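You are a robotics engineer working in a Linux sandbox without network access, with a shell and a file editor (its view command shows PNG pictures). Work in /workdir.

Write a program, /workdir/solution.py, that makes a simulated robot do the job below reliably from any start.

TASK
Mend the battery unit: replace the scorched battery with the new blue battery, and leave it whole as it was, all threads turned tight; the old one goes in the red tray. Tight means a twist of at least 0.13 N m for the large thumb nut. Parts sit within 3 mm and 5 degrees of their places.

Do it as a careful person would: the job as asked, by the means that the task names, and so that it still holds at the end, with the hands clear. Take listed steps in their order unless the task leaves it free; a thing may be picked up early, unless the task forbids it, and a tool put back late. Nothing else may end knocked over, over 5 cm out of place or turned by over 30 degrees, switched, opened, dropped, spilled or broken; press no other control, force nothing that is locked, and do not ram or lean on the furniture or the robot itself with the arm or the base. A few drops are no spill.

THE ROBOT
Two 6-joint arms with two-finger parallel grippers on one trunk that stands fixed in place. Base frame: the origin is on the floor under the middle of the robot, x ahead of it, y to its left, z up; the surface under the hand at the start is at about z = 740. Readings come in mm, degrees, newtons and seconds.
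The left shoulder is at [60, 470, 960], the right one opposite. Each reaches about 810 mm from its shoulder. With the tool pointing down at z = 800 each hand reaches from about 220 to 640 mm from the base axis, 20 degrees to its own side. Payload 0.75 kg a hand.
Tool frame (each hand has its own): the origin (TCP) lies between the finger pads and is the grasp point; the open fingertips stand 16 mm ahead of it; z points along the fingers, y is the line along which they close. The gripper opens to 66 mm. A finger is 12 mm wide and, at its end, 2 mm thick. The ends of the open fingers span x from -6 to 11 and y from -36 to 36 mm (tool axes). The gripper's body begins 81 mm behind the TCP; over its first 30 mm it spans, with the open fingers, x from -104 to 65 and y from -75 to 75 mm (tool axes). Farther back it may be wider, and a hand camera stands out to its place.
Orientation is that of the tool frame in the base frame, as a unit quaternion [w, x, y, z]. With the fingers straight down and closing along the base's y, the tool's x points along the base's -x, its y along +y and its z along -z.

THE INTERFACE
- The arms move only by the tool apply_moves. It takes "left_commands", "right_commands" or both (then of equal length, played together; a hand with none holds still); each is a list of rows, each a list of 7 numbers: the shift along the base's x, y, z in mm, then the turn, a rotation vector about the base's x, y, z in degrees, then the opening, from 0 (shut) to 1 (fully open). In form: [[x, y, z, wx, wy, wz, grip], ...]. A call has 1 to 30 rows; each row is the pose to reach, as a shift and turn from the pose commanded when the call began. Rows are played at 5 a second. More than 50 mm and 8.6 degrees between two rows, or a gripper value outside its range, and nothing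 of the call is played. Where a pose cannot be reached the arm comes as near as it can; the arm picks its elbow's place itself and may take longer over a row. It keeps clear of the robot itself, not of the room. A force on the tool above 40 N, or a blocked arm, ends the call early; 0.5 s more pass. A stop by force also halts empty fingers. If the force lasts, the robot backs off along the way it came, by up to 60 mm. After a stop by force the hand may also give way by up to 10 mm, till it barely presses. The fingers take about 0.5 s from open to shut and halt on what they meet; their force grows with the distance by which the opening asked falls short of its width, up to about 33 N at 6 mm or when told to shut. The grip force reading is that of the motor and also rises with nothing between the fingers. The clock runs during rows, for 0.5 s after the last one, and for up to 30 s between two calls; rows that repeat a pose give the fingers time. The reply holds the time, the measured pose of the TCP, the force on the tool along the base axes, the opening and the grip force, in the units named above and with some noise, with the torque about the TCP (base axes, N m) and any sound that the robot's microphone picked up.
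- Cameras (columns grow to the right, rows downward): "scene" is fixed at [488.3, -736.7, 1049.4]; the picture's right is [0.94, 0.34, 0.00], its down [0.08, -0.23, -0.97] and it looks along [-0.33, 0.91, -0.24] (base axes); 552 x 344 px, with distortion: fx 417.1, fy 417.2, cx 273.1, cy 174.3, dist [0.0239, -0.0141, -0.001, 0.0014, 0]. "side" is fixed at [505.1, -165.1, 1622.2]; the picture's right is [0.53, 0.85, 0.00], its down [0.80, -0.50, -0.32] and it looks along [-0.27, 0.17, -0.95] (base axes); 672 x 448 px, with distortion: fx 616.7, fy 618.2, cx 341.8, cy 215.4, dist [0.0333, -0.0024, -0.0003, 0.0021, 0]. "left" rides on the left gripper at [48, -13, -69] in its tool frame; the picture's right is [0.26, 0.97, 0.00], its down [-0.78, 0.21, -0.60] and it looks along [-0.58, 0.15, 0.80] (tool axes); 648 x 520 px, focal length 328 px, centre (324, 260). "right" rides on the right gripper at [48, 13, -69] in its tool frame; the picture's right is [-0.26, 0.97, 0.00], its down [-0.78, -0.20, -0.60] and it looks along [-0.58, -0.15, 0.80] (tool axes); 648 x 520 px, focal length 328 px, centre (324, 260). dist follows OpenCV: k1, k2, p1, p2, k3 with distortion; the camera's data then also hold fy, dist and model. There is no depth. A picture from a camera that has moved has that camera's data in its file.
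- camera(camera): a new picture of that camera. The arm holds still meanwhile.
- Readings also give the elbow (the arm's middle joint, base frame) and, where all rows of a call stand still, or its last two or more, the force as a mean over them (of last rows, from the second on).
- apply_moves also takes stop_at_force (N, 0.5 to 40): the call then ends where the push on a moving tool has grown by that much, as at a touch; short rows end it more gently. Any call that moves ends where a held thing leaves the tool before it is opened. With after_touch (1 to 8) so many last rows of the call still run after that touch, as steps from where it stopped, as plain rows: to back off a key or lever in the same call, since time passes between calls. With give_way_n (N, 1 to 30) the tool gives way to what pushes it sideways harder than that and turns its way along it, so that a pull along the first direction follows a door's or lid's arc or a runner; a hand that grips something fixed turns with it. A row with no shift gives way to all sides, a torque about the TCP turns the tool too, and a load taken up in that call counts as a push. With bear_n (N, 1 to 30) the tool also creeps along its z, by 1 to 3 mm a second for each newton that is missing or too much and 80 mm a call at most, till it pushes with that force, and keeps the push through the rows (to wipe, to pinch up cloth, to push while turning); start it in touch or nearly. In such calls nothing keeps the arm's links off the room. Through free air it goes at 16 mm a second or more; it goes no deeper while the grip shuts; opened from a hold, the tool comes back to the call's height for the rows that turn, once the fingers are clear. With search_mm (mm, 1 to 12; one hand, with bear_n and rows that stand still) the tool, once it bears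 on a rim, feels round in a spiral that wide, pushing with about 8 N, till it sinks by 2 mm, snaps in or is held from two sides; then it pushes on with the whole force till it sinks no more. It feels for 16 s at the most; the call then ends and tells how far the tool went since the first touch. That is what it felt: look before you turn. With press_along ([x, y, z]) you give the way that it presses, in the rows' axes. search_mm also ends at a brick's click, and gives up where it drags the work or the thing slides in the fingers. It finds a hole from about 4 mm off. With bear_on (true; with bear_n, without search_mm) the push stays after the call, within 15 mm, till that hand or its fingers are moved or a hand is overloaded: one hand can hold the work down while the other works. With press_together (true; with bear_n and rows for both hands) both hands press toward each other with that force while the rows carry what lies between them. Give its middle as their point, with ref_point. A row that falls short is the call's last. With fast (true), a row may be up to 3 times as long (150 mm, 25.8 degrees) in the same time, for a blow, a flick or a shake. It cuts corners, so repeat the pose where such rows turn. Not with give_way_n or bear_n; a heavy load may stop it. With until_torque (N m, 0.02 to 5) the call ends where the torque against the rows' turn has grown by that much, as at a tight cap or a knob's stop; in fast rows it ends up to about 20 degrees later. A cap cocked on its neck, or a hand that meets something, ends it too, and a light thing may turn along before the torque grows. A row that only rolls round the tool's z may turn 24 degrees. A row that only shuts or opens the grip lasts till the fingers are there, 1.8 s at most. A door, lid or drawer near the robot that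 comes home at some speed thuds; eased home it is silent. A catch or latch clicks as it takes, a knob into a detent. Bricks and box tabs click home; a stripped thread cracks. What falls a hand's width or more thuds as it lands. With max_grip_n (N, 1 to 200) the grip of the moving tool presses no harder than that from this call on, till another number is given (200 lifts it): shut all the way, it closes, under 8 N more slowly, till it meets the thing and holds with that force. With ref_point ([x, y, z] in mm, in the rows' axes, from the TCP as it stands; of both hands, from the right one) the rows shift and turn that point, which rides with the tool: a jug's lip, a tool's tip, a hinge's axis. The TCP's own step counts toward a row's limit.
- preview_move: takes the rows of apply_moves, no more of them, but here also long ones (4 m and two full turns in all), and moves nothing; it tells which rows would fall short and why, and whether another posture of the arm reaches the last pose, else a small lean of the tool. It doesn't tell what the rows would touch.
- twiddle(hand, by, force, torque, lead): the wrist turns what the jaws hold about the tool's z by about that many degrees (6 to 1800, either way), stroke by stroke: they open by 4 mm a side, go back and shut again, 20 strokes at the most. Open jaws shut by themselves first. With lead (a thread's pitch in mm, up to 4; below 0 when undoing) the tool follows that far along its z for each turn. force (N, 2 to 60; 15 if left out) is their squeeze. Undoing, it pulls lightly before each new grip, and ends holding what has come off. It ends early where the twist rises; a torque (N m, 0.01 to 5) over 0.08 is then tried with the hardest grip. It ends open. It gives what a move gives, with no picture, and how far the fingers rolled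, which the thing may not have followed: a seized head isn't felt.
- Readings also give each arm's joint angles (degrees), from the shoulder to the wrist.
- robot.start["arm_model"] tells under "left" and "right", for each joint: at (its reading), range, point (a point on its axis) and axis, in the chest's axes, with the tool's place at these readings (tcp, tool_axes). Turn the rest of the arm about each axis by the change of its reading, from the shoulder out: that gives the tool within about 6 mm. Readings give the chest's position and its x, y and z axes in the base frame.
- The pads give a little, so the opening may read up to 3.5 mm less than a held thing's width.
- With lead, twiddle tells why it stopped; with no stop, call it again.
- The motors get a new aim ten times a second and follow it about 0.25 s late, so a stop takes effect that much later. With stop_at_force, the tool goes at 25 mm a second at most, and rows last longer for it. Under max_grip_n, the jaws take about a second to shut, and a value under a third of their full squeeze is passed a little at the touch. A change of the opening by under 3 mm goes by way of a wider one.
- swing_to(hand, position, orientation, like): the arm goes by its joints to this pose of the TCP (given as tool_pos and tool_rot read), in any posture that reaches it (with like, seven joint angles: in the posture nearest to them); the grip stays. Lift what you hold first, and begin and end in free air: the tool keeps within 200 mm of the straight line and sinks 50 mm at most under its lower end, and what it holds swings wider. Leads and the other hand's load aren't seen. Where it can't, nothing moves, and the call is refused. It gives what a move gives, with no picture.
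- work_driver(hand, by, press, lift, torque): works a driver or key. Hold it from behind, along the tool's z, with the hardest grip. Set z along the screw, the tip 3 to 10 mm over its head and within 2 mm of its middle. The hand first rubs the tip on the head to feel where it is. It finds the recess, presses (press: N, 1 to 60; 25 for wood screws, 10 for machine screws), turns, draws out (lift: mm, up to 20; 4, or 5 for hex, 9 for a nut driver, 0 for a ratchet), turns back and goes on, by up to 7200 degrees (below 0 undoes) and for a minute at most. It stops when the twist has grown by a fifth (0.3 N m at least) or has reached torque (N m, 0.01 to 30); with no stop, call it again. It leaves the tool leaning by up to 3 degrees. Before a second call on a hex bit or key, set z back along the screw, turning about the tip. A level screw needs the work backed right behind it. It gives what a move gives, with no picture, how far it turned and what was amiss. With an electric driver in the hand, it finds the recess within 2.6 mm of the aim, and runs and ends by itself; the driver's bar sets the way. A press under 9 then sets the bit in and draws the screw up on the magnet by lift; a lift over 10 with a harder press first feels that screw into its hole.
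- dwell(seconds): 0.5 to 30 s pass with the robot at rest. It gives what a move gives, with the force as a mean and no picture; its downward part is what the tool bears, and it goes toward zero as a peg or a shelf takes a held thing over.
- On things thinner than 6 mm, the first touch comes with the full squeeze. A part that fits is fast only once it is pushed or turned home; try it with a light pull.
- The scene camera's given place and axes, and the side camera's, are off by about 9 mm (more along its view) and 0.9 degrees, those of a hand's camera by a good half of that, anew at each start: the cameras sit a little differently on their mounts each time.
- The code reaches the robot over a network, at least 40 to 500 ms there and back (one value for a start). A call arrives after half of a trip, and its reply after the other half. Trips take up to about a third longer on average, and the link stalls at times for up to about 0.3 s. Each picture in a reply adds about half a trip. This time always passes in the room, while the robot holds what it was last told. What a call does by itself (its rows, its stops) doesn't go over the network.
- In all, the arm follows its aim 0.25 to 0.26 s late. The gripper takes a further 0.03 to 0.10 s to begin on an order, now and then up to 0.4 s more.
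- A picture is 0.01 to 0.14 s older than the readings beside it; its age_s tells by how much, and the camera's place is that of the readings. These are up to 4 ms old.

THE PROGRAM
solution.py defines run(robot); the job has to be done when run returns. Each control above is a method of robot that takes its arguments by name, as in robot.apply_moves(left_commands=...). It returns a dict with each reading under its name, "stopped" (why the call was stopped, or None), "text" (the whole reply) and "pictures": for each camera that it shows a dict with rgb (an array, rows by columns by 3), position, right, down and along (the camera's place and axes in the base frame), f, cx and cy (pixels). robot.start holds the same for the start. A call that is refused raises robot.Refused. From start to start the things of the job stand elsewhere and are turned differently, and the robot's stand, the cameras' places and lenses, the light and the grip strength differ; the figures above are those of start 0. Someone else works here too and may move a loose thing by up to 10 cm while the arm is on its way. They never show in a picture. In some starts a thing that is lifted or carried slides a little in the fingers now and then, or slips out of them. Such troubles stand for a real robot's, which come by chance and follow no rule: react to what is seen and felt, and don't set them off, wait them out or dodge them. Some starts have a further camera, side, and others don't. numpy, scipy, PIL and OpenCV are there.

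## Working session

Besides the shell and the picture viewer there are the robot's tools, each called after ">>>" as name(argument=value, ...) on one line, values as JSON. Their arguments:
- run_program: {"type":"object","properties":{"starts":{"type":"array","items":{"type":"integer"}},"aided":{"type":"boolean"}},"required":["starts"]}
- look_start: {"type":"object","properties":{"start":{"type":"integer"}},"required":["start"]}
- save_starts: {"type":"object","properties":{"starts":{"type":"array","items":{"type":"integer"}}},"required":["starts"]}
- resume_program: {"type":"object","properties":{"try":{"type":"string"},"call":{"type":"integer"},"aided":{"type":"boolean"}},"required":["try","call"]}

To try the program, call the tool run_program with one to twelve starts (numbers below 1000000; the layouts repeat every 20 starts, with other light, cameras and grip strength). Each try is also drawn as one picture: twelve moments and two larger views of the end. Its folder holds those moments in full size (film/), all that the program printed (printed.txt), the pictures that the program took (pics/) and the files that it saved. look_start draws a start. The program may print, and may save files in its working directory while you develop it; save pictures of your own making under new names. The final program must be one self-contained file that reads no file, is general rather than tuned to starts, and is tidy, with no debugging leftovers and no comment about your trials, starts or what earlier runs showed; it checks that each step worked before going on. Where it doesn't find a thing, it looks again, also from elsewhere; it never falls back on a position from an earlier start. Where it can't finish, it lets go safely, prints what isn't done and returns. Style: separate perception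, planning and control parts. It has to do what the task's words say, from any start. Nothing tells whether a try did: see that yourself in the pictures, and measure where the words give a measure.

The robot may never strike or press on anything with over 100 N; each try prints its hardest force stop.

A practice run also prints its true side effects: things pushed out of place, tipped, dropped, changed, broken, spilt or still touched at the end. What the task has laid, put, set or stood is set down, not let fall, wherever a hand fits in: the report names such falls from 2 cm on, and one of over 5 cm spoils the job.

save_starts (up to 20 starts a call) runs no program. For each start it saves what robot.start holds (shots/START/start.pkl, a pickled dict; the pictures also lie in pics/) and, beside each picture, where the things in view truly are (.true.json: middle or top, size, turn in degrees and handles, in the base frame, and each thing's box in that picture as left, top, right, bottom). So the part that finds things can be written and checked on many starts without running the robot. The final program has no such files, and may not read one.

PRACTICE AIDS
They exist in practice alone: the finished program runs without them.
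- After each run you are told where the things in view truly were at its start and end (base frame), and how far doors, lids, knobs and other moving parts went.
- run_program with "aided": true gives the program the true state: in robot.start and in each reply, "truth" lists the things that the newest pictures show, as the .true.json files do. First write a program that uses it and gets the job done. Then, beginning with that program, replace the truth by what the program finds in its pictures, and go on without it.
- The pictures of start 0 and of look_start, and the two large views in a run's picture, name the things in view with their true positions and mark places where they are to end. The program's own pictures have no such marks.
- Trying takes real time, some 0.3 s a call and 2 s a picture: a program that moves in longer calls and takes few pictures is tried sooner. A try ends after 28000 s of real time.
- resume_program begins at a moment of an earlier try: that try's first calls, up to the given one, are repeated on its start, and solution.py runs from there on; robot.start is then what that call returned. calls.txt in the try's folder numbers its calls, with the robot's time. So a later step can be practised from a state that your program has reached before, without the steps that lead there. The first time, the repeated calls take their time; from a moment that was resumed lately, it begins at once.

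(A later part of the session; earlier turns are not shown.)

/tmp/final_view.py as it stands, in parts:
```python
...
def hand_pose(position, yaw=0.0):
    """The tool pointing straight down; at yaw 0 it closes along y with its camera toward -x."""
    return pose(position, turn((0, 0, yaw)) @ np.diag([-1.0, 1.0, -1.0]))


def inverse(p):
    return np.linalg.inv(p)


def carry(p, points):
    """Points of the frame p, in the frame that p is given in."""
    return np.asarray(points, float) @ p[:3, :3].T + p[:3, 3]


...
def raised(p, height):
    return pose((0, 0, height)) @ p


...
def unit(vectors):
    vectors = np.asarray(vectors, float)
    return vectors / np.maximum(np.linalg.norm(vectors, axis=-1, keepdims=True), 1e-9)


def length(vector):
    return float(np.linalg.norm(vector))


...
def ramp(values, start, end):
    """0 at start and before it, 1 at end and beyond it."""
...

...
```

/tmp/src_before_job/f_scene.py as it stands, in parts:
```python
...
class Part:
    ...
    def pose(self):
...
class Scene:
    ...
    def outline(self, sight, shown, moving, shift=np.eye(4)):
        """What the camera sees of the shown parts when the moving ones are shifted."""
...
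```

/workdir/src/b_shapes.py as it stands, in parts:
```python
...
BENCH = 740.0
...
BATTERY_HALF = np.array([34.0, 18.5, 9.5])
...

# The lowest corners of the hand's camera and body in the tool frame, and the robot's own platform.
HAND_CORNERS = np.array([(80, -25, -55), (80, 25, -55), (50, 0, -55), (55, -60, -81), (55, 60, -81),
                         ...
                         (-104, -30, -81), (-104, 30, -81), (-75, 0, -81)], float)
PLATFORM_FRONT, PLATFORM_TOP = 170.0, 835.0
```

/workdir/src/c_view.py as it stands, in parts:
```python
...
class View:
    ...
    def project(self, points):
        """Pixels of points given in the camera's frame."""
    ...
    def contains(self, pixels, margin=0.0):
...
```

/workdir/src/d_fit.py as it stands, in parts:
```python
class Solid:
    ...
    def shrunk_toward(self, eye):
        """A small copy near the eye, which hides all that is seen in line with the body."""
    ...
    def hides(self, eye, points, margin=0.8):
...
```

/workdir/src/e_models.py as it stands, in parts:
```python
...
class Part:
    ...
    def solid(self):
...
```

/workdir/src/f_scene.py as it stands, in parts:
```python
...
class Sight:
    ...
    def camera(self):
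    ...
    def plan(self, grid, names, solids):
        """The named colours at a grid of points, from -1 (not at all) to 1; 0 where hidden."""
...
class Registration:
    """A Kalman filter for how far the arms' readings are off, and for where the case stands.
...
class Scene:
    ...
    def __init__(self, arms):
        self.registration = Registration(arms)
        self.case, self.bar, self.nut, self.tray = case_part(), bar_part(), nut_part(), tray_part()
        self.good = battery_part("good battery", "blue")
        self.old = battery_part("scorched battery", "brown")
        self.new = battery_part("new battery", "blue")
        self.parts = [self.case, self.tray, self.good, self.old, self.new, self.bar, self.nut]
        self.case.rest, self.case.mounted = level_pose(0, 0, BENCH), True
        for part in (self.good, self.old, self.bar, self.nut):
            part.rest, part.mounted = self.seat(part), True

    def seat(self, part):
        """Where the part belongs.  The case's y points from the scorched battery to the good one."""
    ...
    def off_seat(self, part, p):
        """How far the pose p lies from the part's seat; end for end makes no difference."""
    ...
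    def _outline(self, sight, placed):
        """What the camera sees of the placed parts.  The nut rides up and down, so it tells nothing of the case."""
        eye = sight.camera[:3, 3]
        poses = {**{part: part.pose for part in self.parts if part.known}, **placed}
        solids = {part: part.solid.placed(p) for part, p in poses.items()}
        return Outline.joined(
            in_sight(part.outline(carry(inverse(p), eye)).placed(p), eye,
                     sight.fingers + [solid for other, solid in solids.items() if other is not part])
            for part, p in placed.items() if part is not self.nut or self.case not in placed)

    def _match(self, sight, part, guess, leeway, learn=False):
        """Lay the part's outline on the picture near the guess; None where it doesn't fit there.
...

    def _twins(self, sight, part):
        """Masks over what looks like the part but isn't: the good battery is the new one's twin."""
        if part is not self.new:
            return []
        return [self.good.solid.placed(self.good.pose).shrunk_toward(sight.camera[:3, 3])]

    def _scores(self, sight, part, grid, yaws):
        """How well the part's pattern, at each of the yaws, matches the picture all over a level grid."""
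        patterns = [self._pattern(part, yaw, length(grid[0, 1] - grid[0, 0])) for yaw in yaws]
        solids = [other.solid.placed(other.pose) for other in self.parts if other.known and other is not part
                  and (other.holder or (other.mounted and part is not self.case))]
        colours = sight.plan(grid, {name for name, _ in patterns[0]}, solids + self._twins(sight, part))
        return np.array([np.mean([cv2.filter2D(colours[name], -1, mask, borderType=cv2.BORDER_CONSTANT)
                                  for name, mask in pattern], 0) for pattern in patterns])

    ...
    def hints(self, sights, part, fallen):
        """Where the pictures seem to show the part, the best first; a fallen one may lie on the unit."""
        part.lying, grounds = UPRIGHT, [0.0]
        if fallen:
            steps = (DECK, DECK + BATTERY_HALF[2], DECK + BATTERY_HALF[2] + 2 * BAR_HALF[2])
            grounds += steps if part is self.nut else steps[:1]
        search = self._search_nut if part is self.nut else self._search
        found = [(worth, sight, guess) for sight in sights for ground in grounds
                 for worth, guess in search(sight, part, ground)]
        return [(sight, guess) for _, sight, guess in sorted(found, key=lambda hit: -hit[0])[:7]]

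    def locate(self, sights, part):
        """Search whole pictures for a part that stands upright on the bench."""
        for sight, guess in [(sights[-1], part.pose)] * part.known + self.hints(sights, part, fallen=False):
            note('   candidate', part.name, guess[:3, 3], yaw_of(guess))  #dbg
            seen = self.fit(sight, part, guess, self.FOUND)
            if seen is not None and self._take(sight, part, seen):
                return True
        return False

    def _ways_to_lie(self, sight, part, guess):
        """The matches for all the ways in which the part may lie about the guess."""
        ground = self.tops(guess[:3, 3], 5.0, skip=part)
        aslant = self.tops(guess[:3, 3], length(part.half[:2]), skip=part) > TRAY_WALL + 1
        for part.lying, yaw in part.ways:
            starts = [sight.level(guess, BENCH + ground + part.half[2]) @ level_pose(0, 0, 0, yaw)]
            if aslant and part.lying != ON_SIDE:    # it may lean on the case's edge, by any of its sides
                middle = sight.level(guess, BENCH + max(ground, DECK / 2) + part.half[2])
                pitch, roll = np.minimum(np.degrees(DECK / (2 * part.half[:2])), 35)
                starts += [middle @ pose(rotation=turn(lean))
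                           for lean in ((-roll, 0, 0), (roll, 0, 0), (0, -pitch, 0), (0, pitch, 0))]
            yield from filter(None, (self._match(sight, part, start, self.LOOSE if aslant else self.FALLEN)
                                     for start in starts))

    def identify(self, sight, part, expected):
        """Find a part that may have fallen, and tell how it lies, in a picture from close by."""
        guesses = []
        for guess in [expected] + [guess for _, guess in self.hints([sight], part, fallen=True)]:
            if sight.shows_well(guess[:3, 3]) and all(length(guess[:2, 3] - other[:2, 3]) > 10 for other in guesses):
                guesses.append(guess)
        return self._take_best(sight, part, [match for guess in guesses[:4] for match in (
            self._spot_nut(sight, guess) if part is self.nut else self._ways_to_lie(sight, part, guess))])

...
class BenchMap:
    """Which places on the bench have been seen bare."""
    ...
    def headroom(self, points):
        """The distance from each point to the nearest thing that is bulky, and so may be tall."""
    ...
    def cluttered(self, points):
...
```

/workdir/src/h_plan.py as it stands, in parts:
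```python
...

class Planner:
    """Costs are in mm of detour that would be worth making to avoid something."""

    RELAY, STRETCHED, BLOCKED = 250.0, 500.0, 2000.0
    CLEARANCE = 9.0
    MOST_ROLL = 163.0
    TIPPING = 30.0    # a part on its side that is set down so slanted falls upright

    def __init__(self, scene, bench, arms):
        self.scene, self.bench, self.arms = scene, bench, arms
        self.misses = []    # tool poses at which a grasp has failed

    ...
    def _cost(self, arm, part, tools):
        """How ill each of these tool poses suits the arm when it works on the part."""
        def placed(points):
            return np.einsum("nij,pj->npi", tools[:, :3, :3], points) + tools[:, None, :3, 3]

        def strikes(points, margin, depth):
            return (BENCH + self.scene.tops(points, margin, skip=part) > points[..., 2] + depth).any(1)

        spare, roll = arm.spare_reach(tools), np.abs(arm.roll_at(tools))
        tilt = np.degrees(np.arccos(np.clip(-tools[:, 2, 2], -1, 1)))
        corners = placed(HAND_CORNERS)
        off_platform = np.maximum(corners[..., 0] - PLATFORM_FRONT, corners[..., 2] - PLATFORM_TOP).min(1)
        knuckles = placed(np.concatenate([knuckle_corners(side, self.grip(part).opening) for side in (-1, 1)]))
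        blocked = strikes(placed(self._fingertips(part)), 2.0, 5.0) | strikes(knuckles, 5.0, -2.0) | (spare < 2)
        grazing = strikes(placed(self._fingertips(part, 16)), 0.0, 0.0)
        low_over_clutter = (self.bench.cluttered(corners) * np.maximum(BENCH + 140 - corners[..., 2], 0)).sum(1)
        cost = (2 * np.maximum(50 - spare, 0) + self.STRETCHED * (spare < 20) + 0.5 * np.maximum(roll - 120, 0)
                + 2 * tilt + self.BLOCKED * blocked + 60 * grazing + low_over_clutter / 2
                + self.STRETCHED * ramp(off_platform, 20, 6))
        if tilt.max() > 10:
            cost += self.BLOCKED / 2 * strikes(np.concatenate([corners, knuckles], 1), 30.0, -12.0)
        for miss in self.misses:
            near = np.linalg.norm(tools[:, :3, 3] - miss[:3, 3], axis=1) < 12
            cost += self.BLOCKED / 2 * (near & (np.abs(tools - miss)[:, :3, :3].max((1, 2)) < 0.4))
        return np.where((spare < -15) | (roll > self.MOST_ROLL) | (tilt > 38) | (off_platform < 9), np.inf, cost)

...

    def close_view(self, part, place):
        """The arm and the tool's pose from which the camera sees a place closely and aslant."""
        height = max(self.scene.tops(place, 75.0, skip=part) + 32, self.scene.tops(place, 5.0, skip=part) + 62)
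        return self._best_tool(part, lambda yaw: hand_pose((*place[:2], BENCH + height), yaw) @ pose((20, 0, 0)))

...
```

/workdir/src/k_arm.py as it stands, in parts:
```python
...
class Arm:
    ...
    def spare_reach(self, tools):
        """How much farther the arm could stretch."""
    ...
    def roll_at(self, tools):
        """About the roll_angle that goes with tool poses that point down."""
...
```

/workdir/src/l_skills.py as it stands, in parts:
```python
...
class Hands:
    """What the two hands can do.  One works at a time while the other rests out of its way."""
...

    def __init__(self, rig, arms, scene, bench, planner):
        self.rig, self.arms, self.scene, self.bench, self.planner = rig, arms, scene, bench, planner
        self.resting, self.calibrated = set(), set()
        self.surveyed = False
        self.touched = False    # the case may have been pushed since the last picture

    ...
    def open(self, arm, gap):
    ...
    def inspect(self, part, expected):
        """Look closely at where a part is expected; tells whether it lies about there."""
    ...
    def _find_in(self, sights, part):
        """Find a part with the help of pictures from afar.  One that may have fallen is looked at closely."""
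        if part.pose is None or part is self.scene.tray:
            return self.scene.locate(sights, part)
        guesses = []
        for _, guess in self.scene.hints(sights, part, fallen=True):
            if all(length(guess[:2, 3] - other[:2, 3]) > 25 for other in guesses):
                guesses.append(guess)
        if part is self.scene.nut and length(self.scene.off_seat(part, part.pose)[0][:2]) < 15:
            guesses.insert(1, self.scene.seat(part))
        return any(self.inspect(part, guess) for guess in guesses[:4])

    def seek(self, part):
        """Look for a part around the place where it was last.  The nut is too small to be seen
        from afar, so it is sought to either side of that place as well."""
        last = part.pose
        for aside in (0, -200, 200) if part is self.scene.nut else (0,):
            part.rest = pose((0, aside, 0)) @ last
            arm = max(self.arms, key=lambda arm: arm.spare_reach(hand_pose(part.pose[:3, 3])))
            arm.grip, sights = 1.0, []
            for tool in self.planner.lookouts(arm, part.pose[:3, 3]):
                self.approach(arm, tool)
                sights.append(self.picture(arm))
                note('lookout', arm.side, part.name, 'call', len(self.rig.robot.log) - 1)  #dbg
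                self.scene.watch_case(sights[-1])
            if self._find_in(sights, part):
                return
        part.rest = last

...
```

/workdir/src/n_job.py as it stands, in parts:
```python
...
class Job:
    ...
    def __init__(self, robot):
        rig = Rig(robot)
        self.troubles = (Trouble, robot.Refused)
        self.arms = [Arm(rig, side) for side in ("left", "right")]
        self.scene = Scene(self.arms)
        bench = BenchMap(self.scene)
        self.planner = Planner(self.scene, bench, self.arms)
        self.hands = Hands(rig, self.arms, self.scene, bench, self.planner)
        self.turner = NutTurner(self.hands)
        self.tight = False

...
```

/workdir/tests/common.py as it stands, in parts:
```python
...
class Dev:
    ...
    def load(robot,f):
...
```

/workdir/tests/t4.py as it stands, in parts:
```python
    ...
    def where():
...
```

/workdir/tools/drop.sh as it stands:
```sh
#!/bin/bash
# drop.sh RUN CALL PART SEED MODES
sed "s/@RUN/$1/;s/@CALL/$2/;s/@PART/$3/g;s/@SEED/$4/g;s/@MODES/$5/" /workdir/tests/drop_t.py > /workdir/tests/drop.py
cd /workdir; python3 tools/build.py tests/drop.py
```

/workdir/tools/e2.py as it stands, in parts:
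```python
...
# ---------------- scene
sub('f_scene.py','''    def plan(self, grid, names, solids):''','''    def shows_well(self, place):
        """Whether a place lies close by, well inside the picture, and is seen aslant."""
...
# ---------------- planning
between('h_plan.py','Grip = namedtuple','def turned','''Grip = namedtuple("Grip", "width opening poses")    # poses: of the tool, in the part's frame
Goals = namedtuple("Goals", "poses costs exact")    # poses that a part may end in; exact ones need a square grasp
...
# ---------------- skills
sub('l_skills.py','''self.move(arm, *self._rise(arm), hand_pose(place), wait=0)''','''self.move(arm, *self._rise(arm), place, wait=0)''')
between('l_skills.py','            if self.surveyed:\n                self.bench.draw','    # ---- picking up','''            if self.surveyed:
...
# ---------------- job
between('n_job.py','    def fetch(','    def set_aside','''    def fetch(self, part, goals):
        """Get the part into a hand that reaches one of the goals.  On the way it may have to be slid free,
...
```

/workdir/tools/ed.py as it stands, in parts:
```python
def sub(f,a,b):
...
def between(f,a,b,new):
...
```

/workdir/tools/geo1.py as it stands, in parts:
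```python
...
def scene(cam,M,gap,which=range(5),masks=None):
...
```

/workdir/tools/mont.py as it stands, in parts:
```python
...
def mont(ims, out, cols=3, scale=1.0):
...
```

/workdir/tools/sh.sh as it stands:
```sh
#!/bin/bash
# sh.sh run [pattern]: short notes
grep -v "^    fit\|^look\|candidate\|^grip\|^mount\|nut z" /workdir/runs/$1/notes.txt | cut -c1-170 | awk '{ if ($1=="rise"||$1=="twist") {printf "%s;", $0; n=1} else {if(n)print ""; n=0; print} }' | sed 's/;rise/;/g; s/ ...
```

```bash
cd /workdir && python3 - <<'E'
import sys; sys.path.insert(0,'tools')
from ed import *
sub('b_shapes.py',"in the tool frame, and the robot's own platform.","in the tool frame.")
sub('b_shapes.py','''PLATFORM_FRONT, PLATFORM_TOP = 170.0, 835.0
''','''
# The robot keeps its hand off its own platform.  For heights of the hand's middle, the least x that it allows:
# with the hand turned any way, and with the hand's narrow side, the camera's, toward the platform.
HAND_MIDDLE = (0, 0, -60)
KEEP_OFF = ((823, 862, 890, 930), (250, 235, 220, 170))
KEEP_OFF_NARROW = ((823, 835, 930), (240, 205, 170))
''')
sub('h_plan.py','''        off_platform = np.maximum(corners[..., 0] - PLATFORM_FRONT, corners[..., 2] - PLATFORM_TOP).min(1)
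''','')
sub('h_plan.py','''        spare, roll = arm.spare_reach(tools), np.abs(arm.roll_at(tools))
''','''        spare, roll, off_platform = arm.spare_reach(tools), np.abs(arm.roll_at(tools)), platform_clearance(tools)
''')
sub('h_plan.py','''        low_over_clutter = (self.bench.cluttered(corners) * np.maximum(BENCH + 140 - corners[..., 2], 0)).sum(1)
''','''        low_over_clutter = (self.bench.cluttered(corners) * np.maximum(BENCH + 140 - corners[..., 2], 0)).sum(1)
        at_bulk = ((self.bench.headroom(knuckles) < 5) & (knuckles[..., 2] < BENCH + 140)).any(1)
''')
sub('h_plan.py',"self.STRETCHED * ramp(off_platform, 20, 6))","self.STRETCHED * (ramp(off_platform, 16, 0) + at_bulk))")
sub('h_plan.py',"(off_platform < 9)","(off_platform < 3)")
sub('h_plan.py','''class Planner:
''','''def platform_clearance(tools):
    """How far these tool poses are from those that the robot refuses for the sake of its platform."""
    x, _, z = (tools[:, :3, 3] + tools[:, :3, :3] @ HAND_MIDDLE).T
    narrow = (tools[:, 0, 0] < 0) & (np.abs(tools[:, 0, 1]) < 0.15)
    return x - np.where(narrow, np.interp(z, *KEEP_OFF_NARROW), np.interp(z, *KEEP_OFF))


class Planner:
''')
between('f_scene.py','    def _twins(self, sight, part):','    def _scores','''    def _twins(self, sight, part):
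        """Masks over what looks like the part but isn't: the good battery, unless something lies on it."""
        good = self.good
        if part is not self.new:
            return []
        edges = carry(inverse(sight.camera), self._outline(sight, {good: good.pose}).points)
        if sight.view.contains(sight.view.project(edges)).sum() > 60 and not self._match(sight, good, good.pose, self.NEAR):
            return []
        return [good.solid.placed(good.pose).shrunk_toward(sight.camera[:3, 3])]

''')
sub('f_scene.py','''        eye = sight.camera[:3, 3]
        edges = part.outline(carry(inverse(seen), eye)).placed(seen).points
        if any(twin.hides(eye, edges, margin=2.0).mean() > 0.6 for twin in self._twins(sight, part)):
            return False
''','''        if part is self.new and self._is_twin(sight, seen):
            return False
''')
between('f_scene.py','    def _twins(self, sight, part):','    def _scores','''    def _twin_mask(self, sight):
        """The good battery looks like the new one.  This hides all that is seen in line with it,
        unless the picture shows that something lies on it."""
        good = self.good
        edges = carry(inverse(sight.camera), self._outline(sight, {good: good.pose}).points)
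        in_view = sight.view.contains(sight.view.project(edges)).sum() > 60
        if in_view and not self._match(sight, good, good.pose, self.NEAR):
            return []
        return [good.solid.placed(good.pose).shrunk_toward(sight.camera[:3, 3])]

    def _is_twin(self, sight, seen):
        """Whether what was taken for the new battery is the good one."""
        eye = sight.camera[:3, 3]
        edges = self.new.outline(carry(inverse(seen), eye)).placed(seen)
        return (length(seen[:3, 3] - self.good.pose[:3, 3]) < 15
                or any(mask.hides(eye, edges.points, margin=2.0).mean() > 0.6 for mask in self._twin_mask(sight)))

''')
sub('f_scene.py','''        colours = sight.plan(grid, {name for name, _ in patterns[0]}, solids + self._twins(sight, part))
''','''        solids += self._twin_mask(sight) if part is self.new else []
        colours = sight.plan(grid, {name for name, _ in patterns[0]}, solids)
''')
sub('f_scene.py','''        return [(sight, guess) for _, sight, guess in sorted(found, key=lambda hit: -hit[0])[:7]]
''','''        return [(sight, guess) for _, sight, guess in sorted(found, key=lambda hit: -hit[0])]
''')
sub('f_scene.py','self.hints(sights, part, fallen=False):','self.hints(sights, part, fallen=False)[:7]:')
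sub('f_scene.py','self.hints([sight], part, fallen=True)]:','self.hints([sight], part, fallen=True)[:7]]:')
between('l_skills.py','''        guesses = []
        for _, guess in self.scene.hints''','    def seek','''        scene, guesses = self.scene, []
        for _, guess in scene.hints(sights, part, fallen=True):
            apart = all(length(guess[:2, 3] - other[:2, 3]) > 25 for other in guesses)
            if apart and self.bench.headroom(guess[:3, 3]) > 25 and self.planner.in_reach(guess[:3, 3]):
                guesses.append(guess)
        if part is scene.nut and length(scene.off_seat(part, part.pose)[0][:2]) < 15:
            guesses.insert(1, scene.seat(part))
        if part is scene.new:
            guesses.insert(2, raised(scene.good.pose, 2 * BATTERY_HALF[2]))
        return any(self.inspect(part, guess) for guess in guesses[:4])

''')
sub('h_plan.py','''    def close_view(self, part, place):''','''    def in_reach(self, place):
        return any(arm.spare_reach(hand_pose(place)) > -40 for arm in self.arms)

    def close_view(self, part, place):''')
E
grep -n "headroom" -A8 src/f_scene.py | head -30;  grep -n "clutter" src/f_scene.py
```

```text
508:    def headroom(self, points):
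509-        """The distance from each point to the nearest thing that is bulky, and so may be tall."""
510-        def distance(mask):
511-            return self.STEP * cv2.distanceTransform(mask.astype(np.uint8), cv2.DIST_L2, 5)
512-
513-        return self._at(distance(distance(self.clutter) < 40) - 40, points)
514-
515-    def cluttered(self, points):
516-        return self._at(cv2.blur(self.clutter.astype(np.float32), (7, 7)), points)
469:        self.clutter = ~self.bare
482:    def mark_clutter(self):
485:        self.clutter = ~self.bare & (self.scene.tops(self.grid, 20) == 0)
486:        self.clutter[:front + 4] = False
513:        return self._at(distance(distance(self.clutter) < 40) - 40, points)
515:    def cluttered(self, points):
516:        return self._at(cv2.blur(self.clutter.astype(np.float32), (7, 7)), points)
```

```bash
cd /workdir && grep -n "identify" runs/052_start28/notes.txt | sed -n 9,24p | cut -c1-190; python3 - <<'E'
import sys; sys.path.insert(0,'tools')
from ed import *
sub('f_scene.py','''        self.registration = Registration(arms)
''','''        self.registration, self.bench = Registration(arms), BenchMap(self)
''')
sub('f_scene.py','''        self.clutter = ~self.bare
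''','''        self.clutter = self.bare.copy()
''')
sub('f_scene.py','''        """Where the pictures seem to show the part, the best first; a fallen one may lie on the unit."""
''','''        """Where the pictures seem to show the part, the best first.  A fallen one may lie on the unit,
        but not in or on any bulky thing."""
''')
sub('f_scene.py','''        return [(sight, guess) for _, sight, guess in sorted(found, key=lambda hit: -hit[0])]
''','''        return [(sight, guess) for _, sight, guess in sorted(found, key=lambda hit: -hit[0])
                if not fallen or self.bench.headroom(guess[:3, 3]) > 20]
''')
sub('l_skills.py',"            if apart and self.bench.headroom(guess[:3, 3]) > 25 and self.planner.in_reach(guess[:3, 3]):","            if apart and self.planner.in_reach(guess[:3, 3]):")
sub('l_skills.py','''    def __init__(self, rig, arms, scene, bench, planner):
        self.rig, self.arms, self.scene, self.bench, self.planner = rig, arms, scene, bench, planner
''','''    def __init__(self, rig, arms, scene, planner):
        self.rig, self.arms, self.scene, self.bench, self.planner = rig, arms, scene, scene.bench, planner
''')
sub('h_plan.py','''    def __init__(self, scene, bench, arms):
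        self.scene, self.bench, self.arms = scene, bench, arms
''','''    def __init__(self, scene, arms):
        self.scene, self.bench, self.arms = scene, scene.bench, arms
''')
sub('n_job.py','''        bench = BenchMap(self.scene)
        self.planner = Planner(self.scene, bench, self.arms)
        self.hands = Hands(rig, self.arms, self.scene, bench, self.planner)
''','''        self.planner = Planner(self.scene, self.arms)
        self.hands = Hands(rig, self.arms, self.scene, self.planner)
''')
E
cd tools; python3 - <<'E'
import pickle,cv2,numpy as np,glob
from dev import mont
ims=[]
for r in ['048_start22','048_start23','048_start25','048_start26','048_start27','048_start28','047_start12','047_start13','047_start16']:
    S=pickle.load(open('../runs/%s/snap_17.pkl'%r,'rb')) if glob.glob('../runs/%s/snap_17.pkl'%r) else None
    if S is None: continue
    c=S['clutter']; d=lambda m:4*cv2.distanceTransform(m.astype(np.uint8),cv2.DIST_L2,5); H=d(d(c)<40)-40
    im=np.full(c.shape+(3,),200,np.uint8); im[c]=(0,0,255); im[H<20]=im[H<20]//2+np.array((100,0,0),np.uint8); im[H<5]=(255,0,0); im[~S['bare']&~c]=0
    ims.append(cv2.resize(im[::-1,::-1],None,fx=2,fy=2,interpolation=0))
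mont(ims,'../view/a.jpg',3,1)
E
```

```text
295:   identify new battery []
315:   identify new battery []
339:   identify new battery []
365:   identify new battery [(180, 18.0, [563.0, -144.0, 750.0])]
388:   identify new battery []
411:   identify new battery []
419:   identify new battery []
439:   identify new battery []
459:   identify new battery []
485:   identify new battery [(90, 22.13, [613.0, 43.0, 759.0])]
```

View /workdir/view/a.jpg

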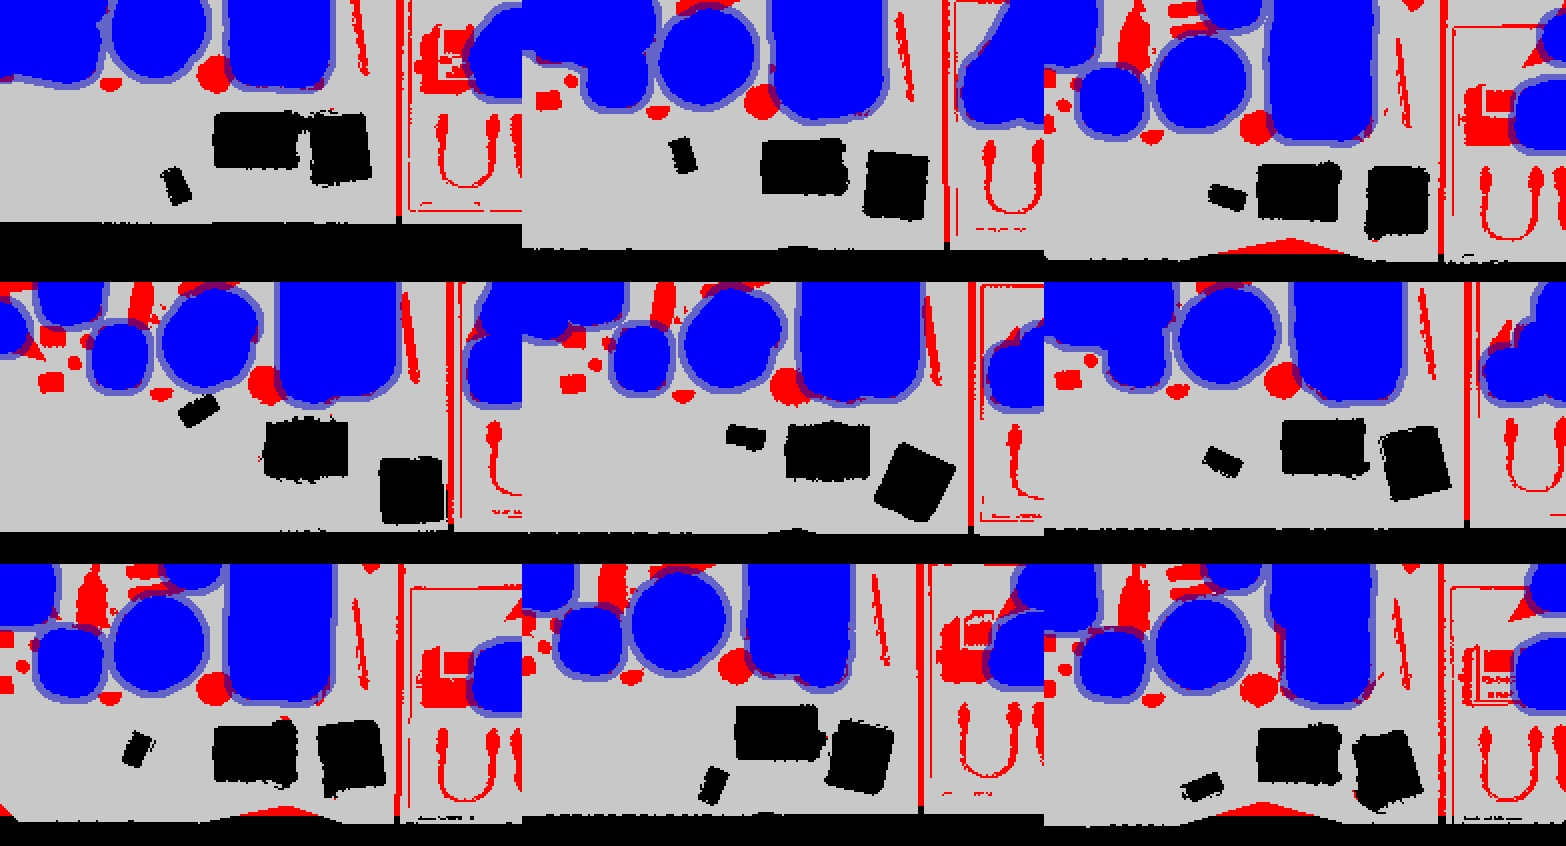

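```bash
cd /workdir && python3 - <<'E'
import sys; sys.path.insert(0,'tools')
from ed import *
sub('f_scene.py','''            yield from filter(None, (self._match(sight, part, start, self.LOOSE if aslant else self.FALLEN)
                                     for start in starts))
''','''            matches = [self._match(sight, part, start, self.LOOSE if aslant else self.FALLEN) for start in starts]
            yield from (match for match in matches if match and match.merit > 30)
''')
E
grep -h "identify" runs/0[2-4]*/notes.txt | grep -v "thumb" | grep -o "identify [a-z ]* \[([0-9]*, [0-9.]*" | sed 's/identify//; s/\[(//' | sort | awk '{printf "%s; ",$0}'; tools/drop.sh 048_start28 129 new 1 "['p236,-30,90','u0,34','u-15,25','u20,45','u0,0']"
```

```text
 clamp bar 0, 153.07;  clamp bar 0, 163.78;  clamp bar 0, 179.4;  clamp bar 0, 179.57;  clamp bar 0, 183.26;  clamp bar 0, 186.07;  new battery 0, 108.31;  new battery 0, 108.42;  new battery 0, 116.06;  new battery 0, 129.78;  new battery 0, 130.28;  new battery 0, 131.64;  new battery 0, 132.02;  new battery 0, 132.46;  new battery 0, 133.74;  new battery 0, 133.83;  new battery 0, 135.34;  new battery 0, 135.35;  new battery 0, 135.58;  new battery 0, 135.9;  new battery 0, 136.0;  new battery 0, 138.42;  new battery 0, 144.27;  new battery 0, 145.55;  new battery 0, 145.65;  new battery 0, 147.43;  new battery 0, 147.53;  new battery 0, 147.8;  new battery 0, 147.87;  new battery 0, 147.88;  scorched battery 0, 105.9; 
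```

>>> resume_program(try="048_start28", call=129, aided=true)

```text
start 28: the program ran to its end; ended at 851 s after 244 calls; force stops 0; side effects: bu pack1 is still touched; picture: runs/054_start28/film.png
truly, at the start (base frame, mm): blue battery middle [365.0, -6.0, 763.0], turned -90.0 degrees; blue battery middle [335.0, 160.0, 749.0], turned -28.0 degrees; yellow clamp bar middle [365.0, -40.0, 778.0], turned -90.0 degrees; large thumb nut middle [365.0, -40.0, 789.0], turned -90.0 degrees; scorched battery middle [365.0, -74.0, 763.0], turned -90.0 degrees; red tray top [331.0, -219.0, 744.0], turned -76.0 degrees; red tray middle [331.0, -219.0, 753.0], turned -76.0 degrees; battery unit case middle [365.0, -40.0, 765.0], turned -90.0 degrees; insulating tape middle [495.0, 40.0, 749.0], turned -90.0 degrees; parts bin middle [590.0, -100.0, 802.0], turned -90.0 degrees; red plug middle [401.0, -410.0, 746.0], turned -90.0 degrees; pencil middle [585.0, -245.0, 744.0], turned 8.0 degrees; red lead middle [315.0, -460.0, 743.0]
truly, at the end (base frame, mm): blue battery middle [365.0, -6.0, 763.0], turned -90.0 degrees; blue battery middle [265.0, 13.0, 783.0], turned 8.0 degrees; yellow clamp bar middle [296.0, -369.0, 745.0], turned -180.0 degrees; large thumb nut middle [275.0, -129.0, 746.0], turned -42.0 degrees; scorched battery middle [332.0, -219.0, 753.0], turned -106.0 degrees; red tray top [331.0, -218.0, 744.0], turned -76.0 degrees; battery unit case middle [364.0, -40.0, 765.0], turned -90.0 degrees; insulating tape middle [495.0, 40.0, 749.0], turned -90.0 degrees; red tray middle [331.0, -218.0, 753.0], turned -76.0 degrees; cell tester's contact clip middle [515.0, 333.0, 770.0], turned to -0.0 degrees (shut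 0.0, open 100.0); tester's TEST key middle [525.0, 307.0, 764.0], slid to -0.0 (shut 0.0, open 2.0); steel parts dish middle [570.0, 150.0, 761.0], turned -90.0 degrees; cell tester middle [545.0, 330.0, 754.0], turned -96.0 degrees; parts bin middle [590.0, -100.0, 802.0], turned -90.0 degrees; used adapter board middle [645.0, -85.0, 748.0], turned -104.0 degrees; pencil middle [585.0, -245.0, 744.0], turned 8.0 degrees
truly, parts that move: cell tester's contact clip turns from 0 (shut) to 100 (open) degrees: -0 at the start, -0 to -0 on the way, -0 at the end; tester's TEST key slides from 0 (shut) to 2 (open) mm: -0 at the start, -0 to -0 on the way, -0 at the end
```

```bash
cd /workdir && tools/sh.sh 054_start28 | grep -v "^at \|^in hand\|^down\|identify\|^take" | head -120
```

```text
== get 0 call 0
fetch new battery 0 left True 69 roll -68.00 tilt 0.00
park new battery [-100.    20.     9.5] 91.85 70.25
fetch new battery 0 right False 18 roll 26.00 tilt 0.00
DROPPED p236,-30,90 [236.76 -30.12 785.07]
== find 0 call 38
inspect right new battery [235.3 -36.  749.5] call 46
VERDICT new battery True 0 False [235. -37. 750.] 0 truth ([230.0, -37.0, 749.0] 0) call 46
== get 0 call 46
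drag new battery 0.00 [28.28 28.28  0.  ]
inspect right new battery [263.32  -8.22 749.5 ] call 52
VERDICT new battery True 0 False [258.  -9. 750.] 0 truth ([253.0, -9.0, 749.0] 0) call 52
fetch new battery 0 right False 259 roll 23.00 tilt 0.00
stopped right hand out of reach, approached as far as the arm can 49.00
DROPPED u0,34 [369.29 -12.58 804.12]
== find 0 call 71
inspect right new battery [374.5   -8.58 773.1 ] call 79
VERDICT new battery True 0 True [369.  -9. 790.] 19 truth ([363.0, -9.0, 790.0] 19) call 79
== get 0 call 79
fetch new battery 0 left True 105 roll -34.00 tilt 18.90
park new battery [-100.    20.     9.5] 91.17 64.64
fetch new battery 0 right False 18 roll 26.00 tilt 0.00
DROPPED u-15,25 [354.85 -14.74 809.56]
== find 0 call 117
inspect right new battery [356.74  -6.07 773.1 ] call 125
VERDICT new battery True 0 True [352.  -7. 783.] 1 truth ([347.0, -6.0, 782.0] 0) call 125
== get 0 call 125
fetch new battery 0 left True 81 roll 125.00 tilt 0.62
park new battery [-110.    10.     9.5] 68.17 77.79
fetch new battery 0 right False 22 roll 3.00 tilt 0.00
DROPPED u20,45 [388.1    5.37 809.85]
== find 0 call 160
inspect left new battery [399.72  75.03 749.5 ] call 170
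VERDICT new battery True 0 False [402.  76. 750.] 0 truth ([396.0, 76.0, 749.0] 0) call 170
== get 0 call 170
fetch new battery 0 left True 84 roll -32.00 tilt 0.00
park new battery [-100.    50.     9.5] 97.29 75.28
fetch new battery 0 right False 18 roll 30.00 tilt 0.00
DROPPED u0,0 [369.93 -40.38 810.99]
== find 0 call 206
inspect right new battery [379.09 -45.73 773.1 ] call 214
VERDICT new battery True 0 True [370. -40. 800.] 0 truth ([364.0, -40.0, 799.0] 0) call 214
== get 0 call 214
fetch new battery 0 right True 74 roll 42.00 tilt 0.24
park new battery [-100.    50.     9.5] 98.44 74.83
fetch new battery 0 right False 18 roll 31.00 tilt 0.00
```

```bash
cd /workdir && tools/drop.sh 048_start28 178 bar 1 "['u8,10','u-30,0','u-52,-10','u50,0','s60','u0,-70','p245,60,0']"
```

```text
(no output)
```

>>> resume_program(try="048_start28", call=178, aided=true)

```text
start 28: the program ran to its end; ended at 1228 s after 306 calls; force stops 0; side effects: bu bar is still touched; picture: runs/055_start28/film.png
truly, at the start (base frame, mm): blue battery middle [365.0, -6.0, 763.0], turned -90.0 degrees; blue battery middle [335.0, 160.0, 749.0], turned -28.0 degrees; yellow clamp bar middle [365.0, -40.0, 778.0], turned -90.0 degrees; large thumb nut middle [365.0, -40.0, 789.0], turned -90.0 degrees; scorched battery middle [365.0, -74.0, 763.0], turned -90.0 degrees; red tray top [331.0, -219.0, 744.0], turned -76.0 degrees; red tray middle [331.0, -219.0, 753.0], turned -76.0 degrees; battery unit case middle [365.0, -40.0, 765.0], turned -90.0 degrees; insulating tape middle [495.0, 40.0, 749.0], turned -90.0 degrees; parts bin middle [590.0, -100.0, 802.0], turned -90.0 degrees; red plug middle [401.0, -410.0, 746.0], turned -90.0 degrees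; pencil middle [585.0, -245.0, 744.0], turned 8.0 degrees; red lead middle [315.0, -460.0, 743.0]
truly, at the end (base frame, mm): blue battery middle [364.0, -5.0, 763.0], turned -90.0 degrees; blue battery middle [364.0, -73.0, 763.0], turned 90.0 degrees; yellow clamp bar middle [254.0, 68.0, 783.0], turned 94.0 degrees; large thumb nut middle [275.0, -129.0, 746.0], turned -42.0 degrees; scorched battery middle [332.0, -219.0, 753.0], turned -106.0 degrees; red tray top [331.0, -219.0, 744.0], turned -76.0 degrees; battery unit case middle [365.0, -39.0, 765.0], turned -90.0 degrees; insulating tape middle [495.0, 40.0, 749.0], turned -90.0 degrees; red tray middle [331.0, -219.0, 753.0], turned -76.0 degrees; cell tester's contact clip middle [515.0, 333.0, 770.0], turned to -0.0 degrees (shut 0.0, open 100.0); tester's TEST key middle [525.0, 307.0, 764.0], slid to -0.0 (shut 0.0, open 2.0); steel parts dish middle [570.0, 150.0, 761.0], turned -90.0 degrees; small screw middle [581.0, 140.0, 756.0], turned 23.0 degrees; cell tester middle [545.0, 330.0, 754.0], turned -96.0 degrees; parts bin middle [599.0, -98.0, 802.0], turned -92.0 degrees; used adapter board middle [655.0, -85.0, 748.0], turned -106.0 degrees
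truly, parts that move: cell tester's contact clip turns from 0 (shut) to 100 (open) degrees: -0 at the start, -0 to -0 on the way, -0 at the end; tester's TEST key slides from 0 (shut) to 2 (open) mm: -0 at the start, -0 to -0 on the way, -0 at the end
get the clamp bar has been moved
get the clamp bar has been moved
```

```bash
cd /workdir && tools/sh.sh 055_start28 | grep -v "^at \|^in hand\|^down\|identify\|^take" | head -120
```

```text
== get 0 call 0
fetch clamp bar 0 right False 30 roll -22.00 tilt 0.00
DROPPED u8,10 [377.04 -32.21 802.44]
== find 0 call 16
inspect right clamp bar [384.08 -25.97 768.6 ] call 24
VERDICT clamp bar True 90 True [373. -32. 781.] 2 truth ([369.0, -31.0, 778.0] 90) call 24
== get 0 call 24
fetch clamp bar 90 right True 257 roll -55.00 tilt 1.88
VERDICT clamp bar True 90 True [370. -30. 787.] 2 truth ([369.0, -31.0, 778.0] 90) call 26
VERDICT clamp bar True 0 True [386. -26. 769.] 37 truth ([369.0, -31.0, 778.0] 90) call 28
!! get the clamp bar has been moved
== get 1 call 28
drag clamp bar 0.30 [-36.96 -15.31   0.  ]
inspect right clamp bar [349.42 -41.18 769.12] call 34
VERDICT clamp bar True 90 True [347. -29. 777.] 1 truth ([341.0, -29.0, 778.0] 90) call 34
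fetch clamp bar 90 right True 247 roll -56.00 tilt 0.70
VERDICT clamp bar True 90 True [347. -29. 782.] 3 truth ([341.0, -29.0, 778.0] 90) call 36
VERDICT clamp bar True 0 True [361. -24. 768.] 8 truth ([341.0, -29.0, 778.0] 90) call 38
!! get the clamp bar has been moved
== get 2 call 38
drag clamp bar 0.00 [-36.96 -15.31   0.  ]
inspect right clamp bar [323.79 -39.4  767.56] call 44
VERDICT clamp bar True 90 True [313. -38. 774.] 17 truth ([305.0, -38.0, 776.0] 93) call 44
fetch clamp bar 90 right True 288 roll -50.00 tilt 3.49
VERDICT clamp bar True 90 True [320. -39. 767.] 20 truth ([305.0, -38.0, 776.0] 93) call 48
park clamp bar [ -70.   -330.     14.62] 102.57 278.22
inspect right clamp bar [ 300.29 -370.02  754.62] call 67
VERDICT clamp bar True 0 False [ 298. -385.  745.] 0 truth ([293.0, -385.0, 745.0] 0) call 67
fetch clamp bar 0 right False 33 roll -6.00 tilt 0.00
DROPPED u-30,0 [339.07 -42.7  802.97]
== find 0 call 81
inspect right clamp bar [316.   -45.07 768.6 ] call 89
VERDICT clamp bar True 0 True [311. -46. 768.] 18 truth ([305.0, -46.0, 768.0] 18) call 89
== get 0 call 89
fetch clamp bar 0 right True 277 roll -40.00 tilt 18.25
park clamp bar [ -30. -330.    5.] 84.42 248.15
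fetch clamp bar 0 right False 39 roll -25.00 tilt 0.00
DROPPED u-52,-10 [318.48 -52.79 803.88]
== find 0 call 121
inspect right clamp bar [314.33 -40.55 768.6 ] call 129
VERDICT clamp bar True 0 True [301. -40. 770.] 21 truth ([295.0, -39.0, 770.0] 20) call 129
== get 0 call 129
fetch clamp bar 0 right True 288 roll -76.00 tilt 20.73
park clamp bar [ -20. -330.    5.] 81.95 266.74
fetch clamp bar 0 right False 43 roll -27.00 tilt 0.00
DROPPED u50,0 [416.58 -40.39 801.36]
== find 0 call 161
inspect right clamp bar [408.38 -34.8  768.6 ] call 169
VERDICT clamp bar True 0 True [421. -39. 774.] 28 truth ([415.0, -39.0, 774.0] 29) call 169
== get 0 call 169
fetch clamp bar 0 left True 606 roll 48.00 tilt 23.92
park clamp bar [-100.   90.    5.] -8.78 510.32
fetch clamp bar 0 right False 24 roll 13.00 tilt 0.00
DROPPED s60 [ 377.38 -364.41  790.27]
== find 0 call 213
inspect right clamp bar [ 387.67 -367.18  745.  ] call 221
VERDICT clamp bar True 0 False [ 389. -367.  745.] 0 truth ([380.0, -366.0, 750.0] 7) call 221
== get 0 call 221
fetch clamp bar 0 right False 38 roll 52.00 tilt 0.00
VERDICT clamp bar True 0 False [ 387. -365.  745.] 0 truth ([380.0, -366.0, 750.0] 7) call 225
DROPPED u0,-70 [ 370.73 -113.12  800.76]
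== find 0 call 239
inspect right clamp bar [ 384.98 -131.67  768.6 ] call 247
VERDICT clamp bar True 0 True [ 381. -135.  774.] 6 truth ([375.0, -135.0, 774.0] 6) call 247
== get 0 call 247
fetch clamp bar 0 right True 242 roll 19.00 tilt 5.70
park clamp bar [ -60. -330.    5.] 94.08 230.67
fetch clamp bar 0 right False 32 roll -18.00 tilt 0.00
DROPPED p245,60,0 [243.71  57.35 774.46]
== find 0 call 279
inspect left clamp bar [239.    58.55 745.  ] call 289
VERDICT clamp bar True 0 False [241.  54. 745.] 0 truth ([236.0, 56.0, 745.0] 0) call 289
== get 0 call 289
drag clamp bar 78.74 [28.28 28.28  0.  ]
inspect left clamp bar [269.32  81.88 745.  ] call 295
VERDICT clamp bar True 0 False [261.  71. 745.] 0 truth ([256.0, 70.0, 745.0] 0) call 295
fetch clamp bar 0 right False 218 roll 24.00 tilt 0.00
```

```bash
cd /workdir && tools/drop.sh 048_start28 204 nut 1 "['u-28,3','u22,-36','u0,25','u-20,66','b56','u35,20','u3,2','u-48,-10']"
```

```text
(no output)
```

>>> resume_program(try="048_start28", call=204, aided=true)

```text
start 28: the program ran to its end; ended at 1173 s after 328 calls; force stops 1, the hardest at 40 N; side effects: bu nut is still touched; picture: runs/056_start28/film.png
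truly, at the start (base frame, mm): blue battery middle [365.0, -6.0, 763.0], turned -90.0 degrees; blue battery middle [335.0, 160.0, 749.0], turned -28.0 degrees; yellow clamp bar middle [365.0, -40.0, 778.0], turned -90.0 degrees; large thumb nut middle [365.0, -40.0, 789.0], turned -90.0 degrees; scorched battery middle [365.0, -74.0, 763.0], turned -90.0 degrees; red tray top [331.0, -219.0, 744.0], turned -76.0 degrees; red tray middle [331.0, -219.0, 753.0], turned -76.0 degrees; battery unit case middle [365.0, -40.0, 765.0], turned -90.0 degrees; insulating tape middle [495.0, 40.0, 749.0], turned -90.0 degrees; parts bin middle [590.0, -100.0, 802.0], turned -90.0 degrees; red plug middle [401.0, -410.0, 746.0], turned -90.0 degrees; pencil middle [585.0, -245.0, 744.0], turned 8.0 degrees; red lead middle [315.0, -460.0, 743.0]
truly, at the end (base frame, mm): blue battery middle [366.0, -7.0, 763.0], turned -93.0 degrees; blue battery middle [363.0, -75.0, 763.0], turned 87.0 degrees; yellow clamp bar middle [364.0, -40.0, 778.0], turned -92.0 degrees; large thumb nut middle [255.0, -107.0, 784.0], turned 85.0 degrees; scorched battery middle [332.0, -219.0, 753.0], turned -106.0 degrees; red tray top [331.0, -218.0, 744.0], turned -76.0 degrees; battery unit case middle [364.0, -41.0, 765.0], turned -92.0 degrees; red tray middle [331.0, -218.0, 753.0], turned -76.0 degrees; insulating tape middle [495.0, 40.0, 749.0], turned -90.0 degrees; cell tester's contact clip middle [515.0, 333.0, 770.0], turned to -0.0 degrees (shut 0.0, open 100.0); tester's TEST key middle [525.0, 307.0, 764.0], slid to -0.0 (shut 0.0, open 2.0); cell tester middle [545.0, 330.0, 754.0], turned -96.0 degrees; parts bin middle [600.0, -106.0, 802.0], turned -90.0 degrees; pencil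 middle [585.0, -245.0, 744.0], turned 8.0 degrees; red lead middle [315.0, -460.0, 743.0]; used adapter board middle [655.0, -91.0, 748.0], turned -103.0 degrees
truly, parts that move: cell tester's contact clip turns from 0 (shut) to 100 (open) degrees: -0 at the start, -0 to -0 on the way, -0 at the end; tester's TEST key slides from 0 (shut) to 2 (open) mm: -0 at the start, -0 to -0 on the way, -0 at the end
the right arm was stopped on its way
get the thumb nut has been moved
get the left arm was stopped on its way
```

```bash
cd /workdir && tools/sh.sh 056_start28 | grep -v "^at \|^in hand\|^down\|identify\|^take\|^    nut" | head -120
```

```text
== get 0 call 0
fetch thumb nut 0 right False 0 roll -101.00 tilt 0.00
DROPPED u-28,3 [341.2  -37.33 805.55]
== find 0 call 17
inspect right thumb nut [339.95 -37.33 769.6 ] call 25
VERDICT thumb nut True 0 True [340. -37. 770.] 0 truth ([334.0, -37.0, 770.0] 0) call 25
== get 0 call 25
drag thumb nut 0.00 [-40.   0.   0.]
inspect right thumb nut [300.01 -37.39 770.  ] call 31
VERDICT thumb nut True 0 True [337. -36. 770.] 0 truth ([332.0, -36.0, 770.0] 0) call 31
fetch thumb nut 0 right True 237 roll -63.00 tilt 16.00
park thumb nut [-90. -90.   6.] 0.06 168.10
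fetch thumb nut 0 right False 0 roll -102.00 tilt 0.00
DROPPED u22,-36 [391.01 -75.83 805.22]
== find 0 call 66
inspect right thumb nut [396.01 -75.83 779.1 ] call 74
VERDICT thumb nut True 0 True [393. -76. 783.] 25 truth ([388.0, -76.0, 781.0] 27) call 74
== get 0 call 74
fetch thumb nut 0 right True 252 roll -52.00 tilt 9.00
park thumb nut [-100.  -70.    6.] 85.35 186.35
fetch thumb nut 0 right False 2 roll -65.00 tilt 0.00
DROPPED u0,25 [370.78 -16.6  805.99]
== find 0 call 106
inspect right thumb nut [369.53 -16.6  789.1 ] call 114
VERDICT thumb nut True 0 True [370. -17. 789.] 0 truth ([365.0, -17.0, 789.0] 0) call 114
== get 0 call 114
fetch thumb nut 0 right True 119 roll -56.00 tilt 0.00
park thumb nut [-110.  -80.    6.] 0.22 122.51
fetch thumb nut 0 right False 1 roll -60.00 tilt 0.00
DROPPED u-20,66 [347.98  25.69 804.92]
== find 0 call 149
inspect left thumb nut [339.23  21.94 769.6 ] call 158
VERDICT thumb nut True 90 True [342.  27. 776.] 0 truth ([336.0, 27.0, 775.0] 90) call 158
== get 0 call 158
fetch thumb nut 90 right True 173 roll -66.00 tilt 16.00
park thumb nut [-100.    -70.     13.39] -174.89 123.70
inspect right thumb nut [ 271.7  -107.27  753.39] call 182
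VERDICT thumb nut True 0 False [ 283. -106.  746.] 0 truth ([278.0, -106.0, 746.0] 0) call 182
fetch thumb nut 0 right False 1 roll -58.00 tilt 0.00
stopped right hand out of reach, approached as far as the arm can 21.40
!! the right arm was stopped on its way
== find 0 call 193
== get 0 call 193
fetch thumb nut 0 right False 2 roll -65.00 tilt 4.94
DROPPED u35,20 [407.06 -16.07 808.93]
== find 0 call 198
inspect left thumb nut [435.81  22.68 746.  ] call 207
VERDICT thumb nut True 0 False [435.  23. 746.] 0 truth ([430.0, 22.0, 746.0] 0) call 207
== get 0 call 207
fetch thumb nut 0 left False 717 roll 50.00 tilt 0.00
!! get the thumb nut has been moved
== get 1 call 209
fetch thumb nut 0 left True 609 roll 63.00 tilt 9.00
stopped left hand out of reach, approached as far as the arm can 44.00
park thumb nut [-90. 110.   6.] 20.19 465.83
stopped stopped in row 14 (left hand): the force on the tool passed its limit at 40 N (the readings are from after the stop); the commanded pose is now the me 21.20
!! get the left arm was stopped on its way
park thumb nut [-90. 110.   6.] 16.03 452.12
stopped left hand out of reach, approached as far as the arm can 21.20
stopped left hand out of reach, approached as far as the arm can 21.20
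park thumb nut [-90. -20.   6.] 16.00 562.79
stopped left hand out of reach, approached as far as the arm can 21.20
stopped left hand out of reach, approached as far as the arm can 21.20
inspect right thumb nut [278.37 -55.58 746.  ] call 252
VERDICT thumb nut True 0 False [278. -55. 746.] 0 truth ([273.0, -55.0, 746.0] 0) call 252
== get 2 call 252
fetch thumb nut 0 right False 1 roll 43.00 tilt 0.00
DROPPED u3,2 [372.5  -39.28 804.57]
== find 0 call 268
inspect right thumb nut [375.   -39.28 789.1 ] call 276
VERDICT thumb nut True 0 False [371. -39. 793.] 0 truth ([365.0, -39.0, 794.0] 0) call 276
== get 0 call 276
fetch thumb nut 0 right False 0 roll -56.00 tilt 0.00
case rise -0.16
DROPPED u-48,-10 [321.   -47.35 806.93]
== find 0 call 291
inspect right thumb nut [321.   -47.35 769.6 ] call 299
VERDICT thumb nut True 0 True [321. -48. 770.] 0 truth ([316.0, -47.0, 770.0] 0) call 299
== get 0 call 299
fetch thumb nut 0 right True 119 roll -58.00 tilt 0.00
park thumb nut [-110.  -70.    6.] 0.18 117.65
fetch thumb nut 0 right False 1 roll -61.00 tilt 0.00
```

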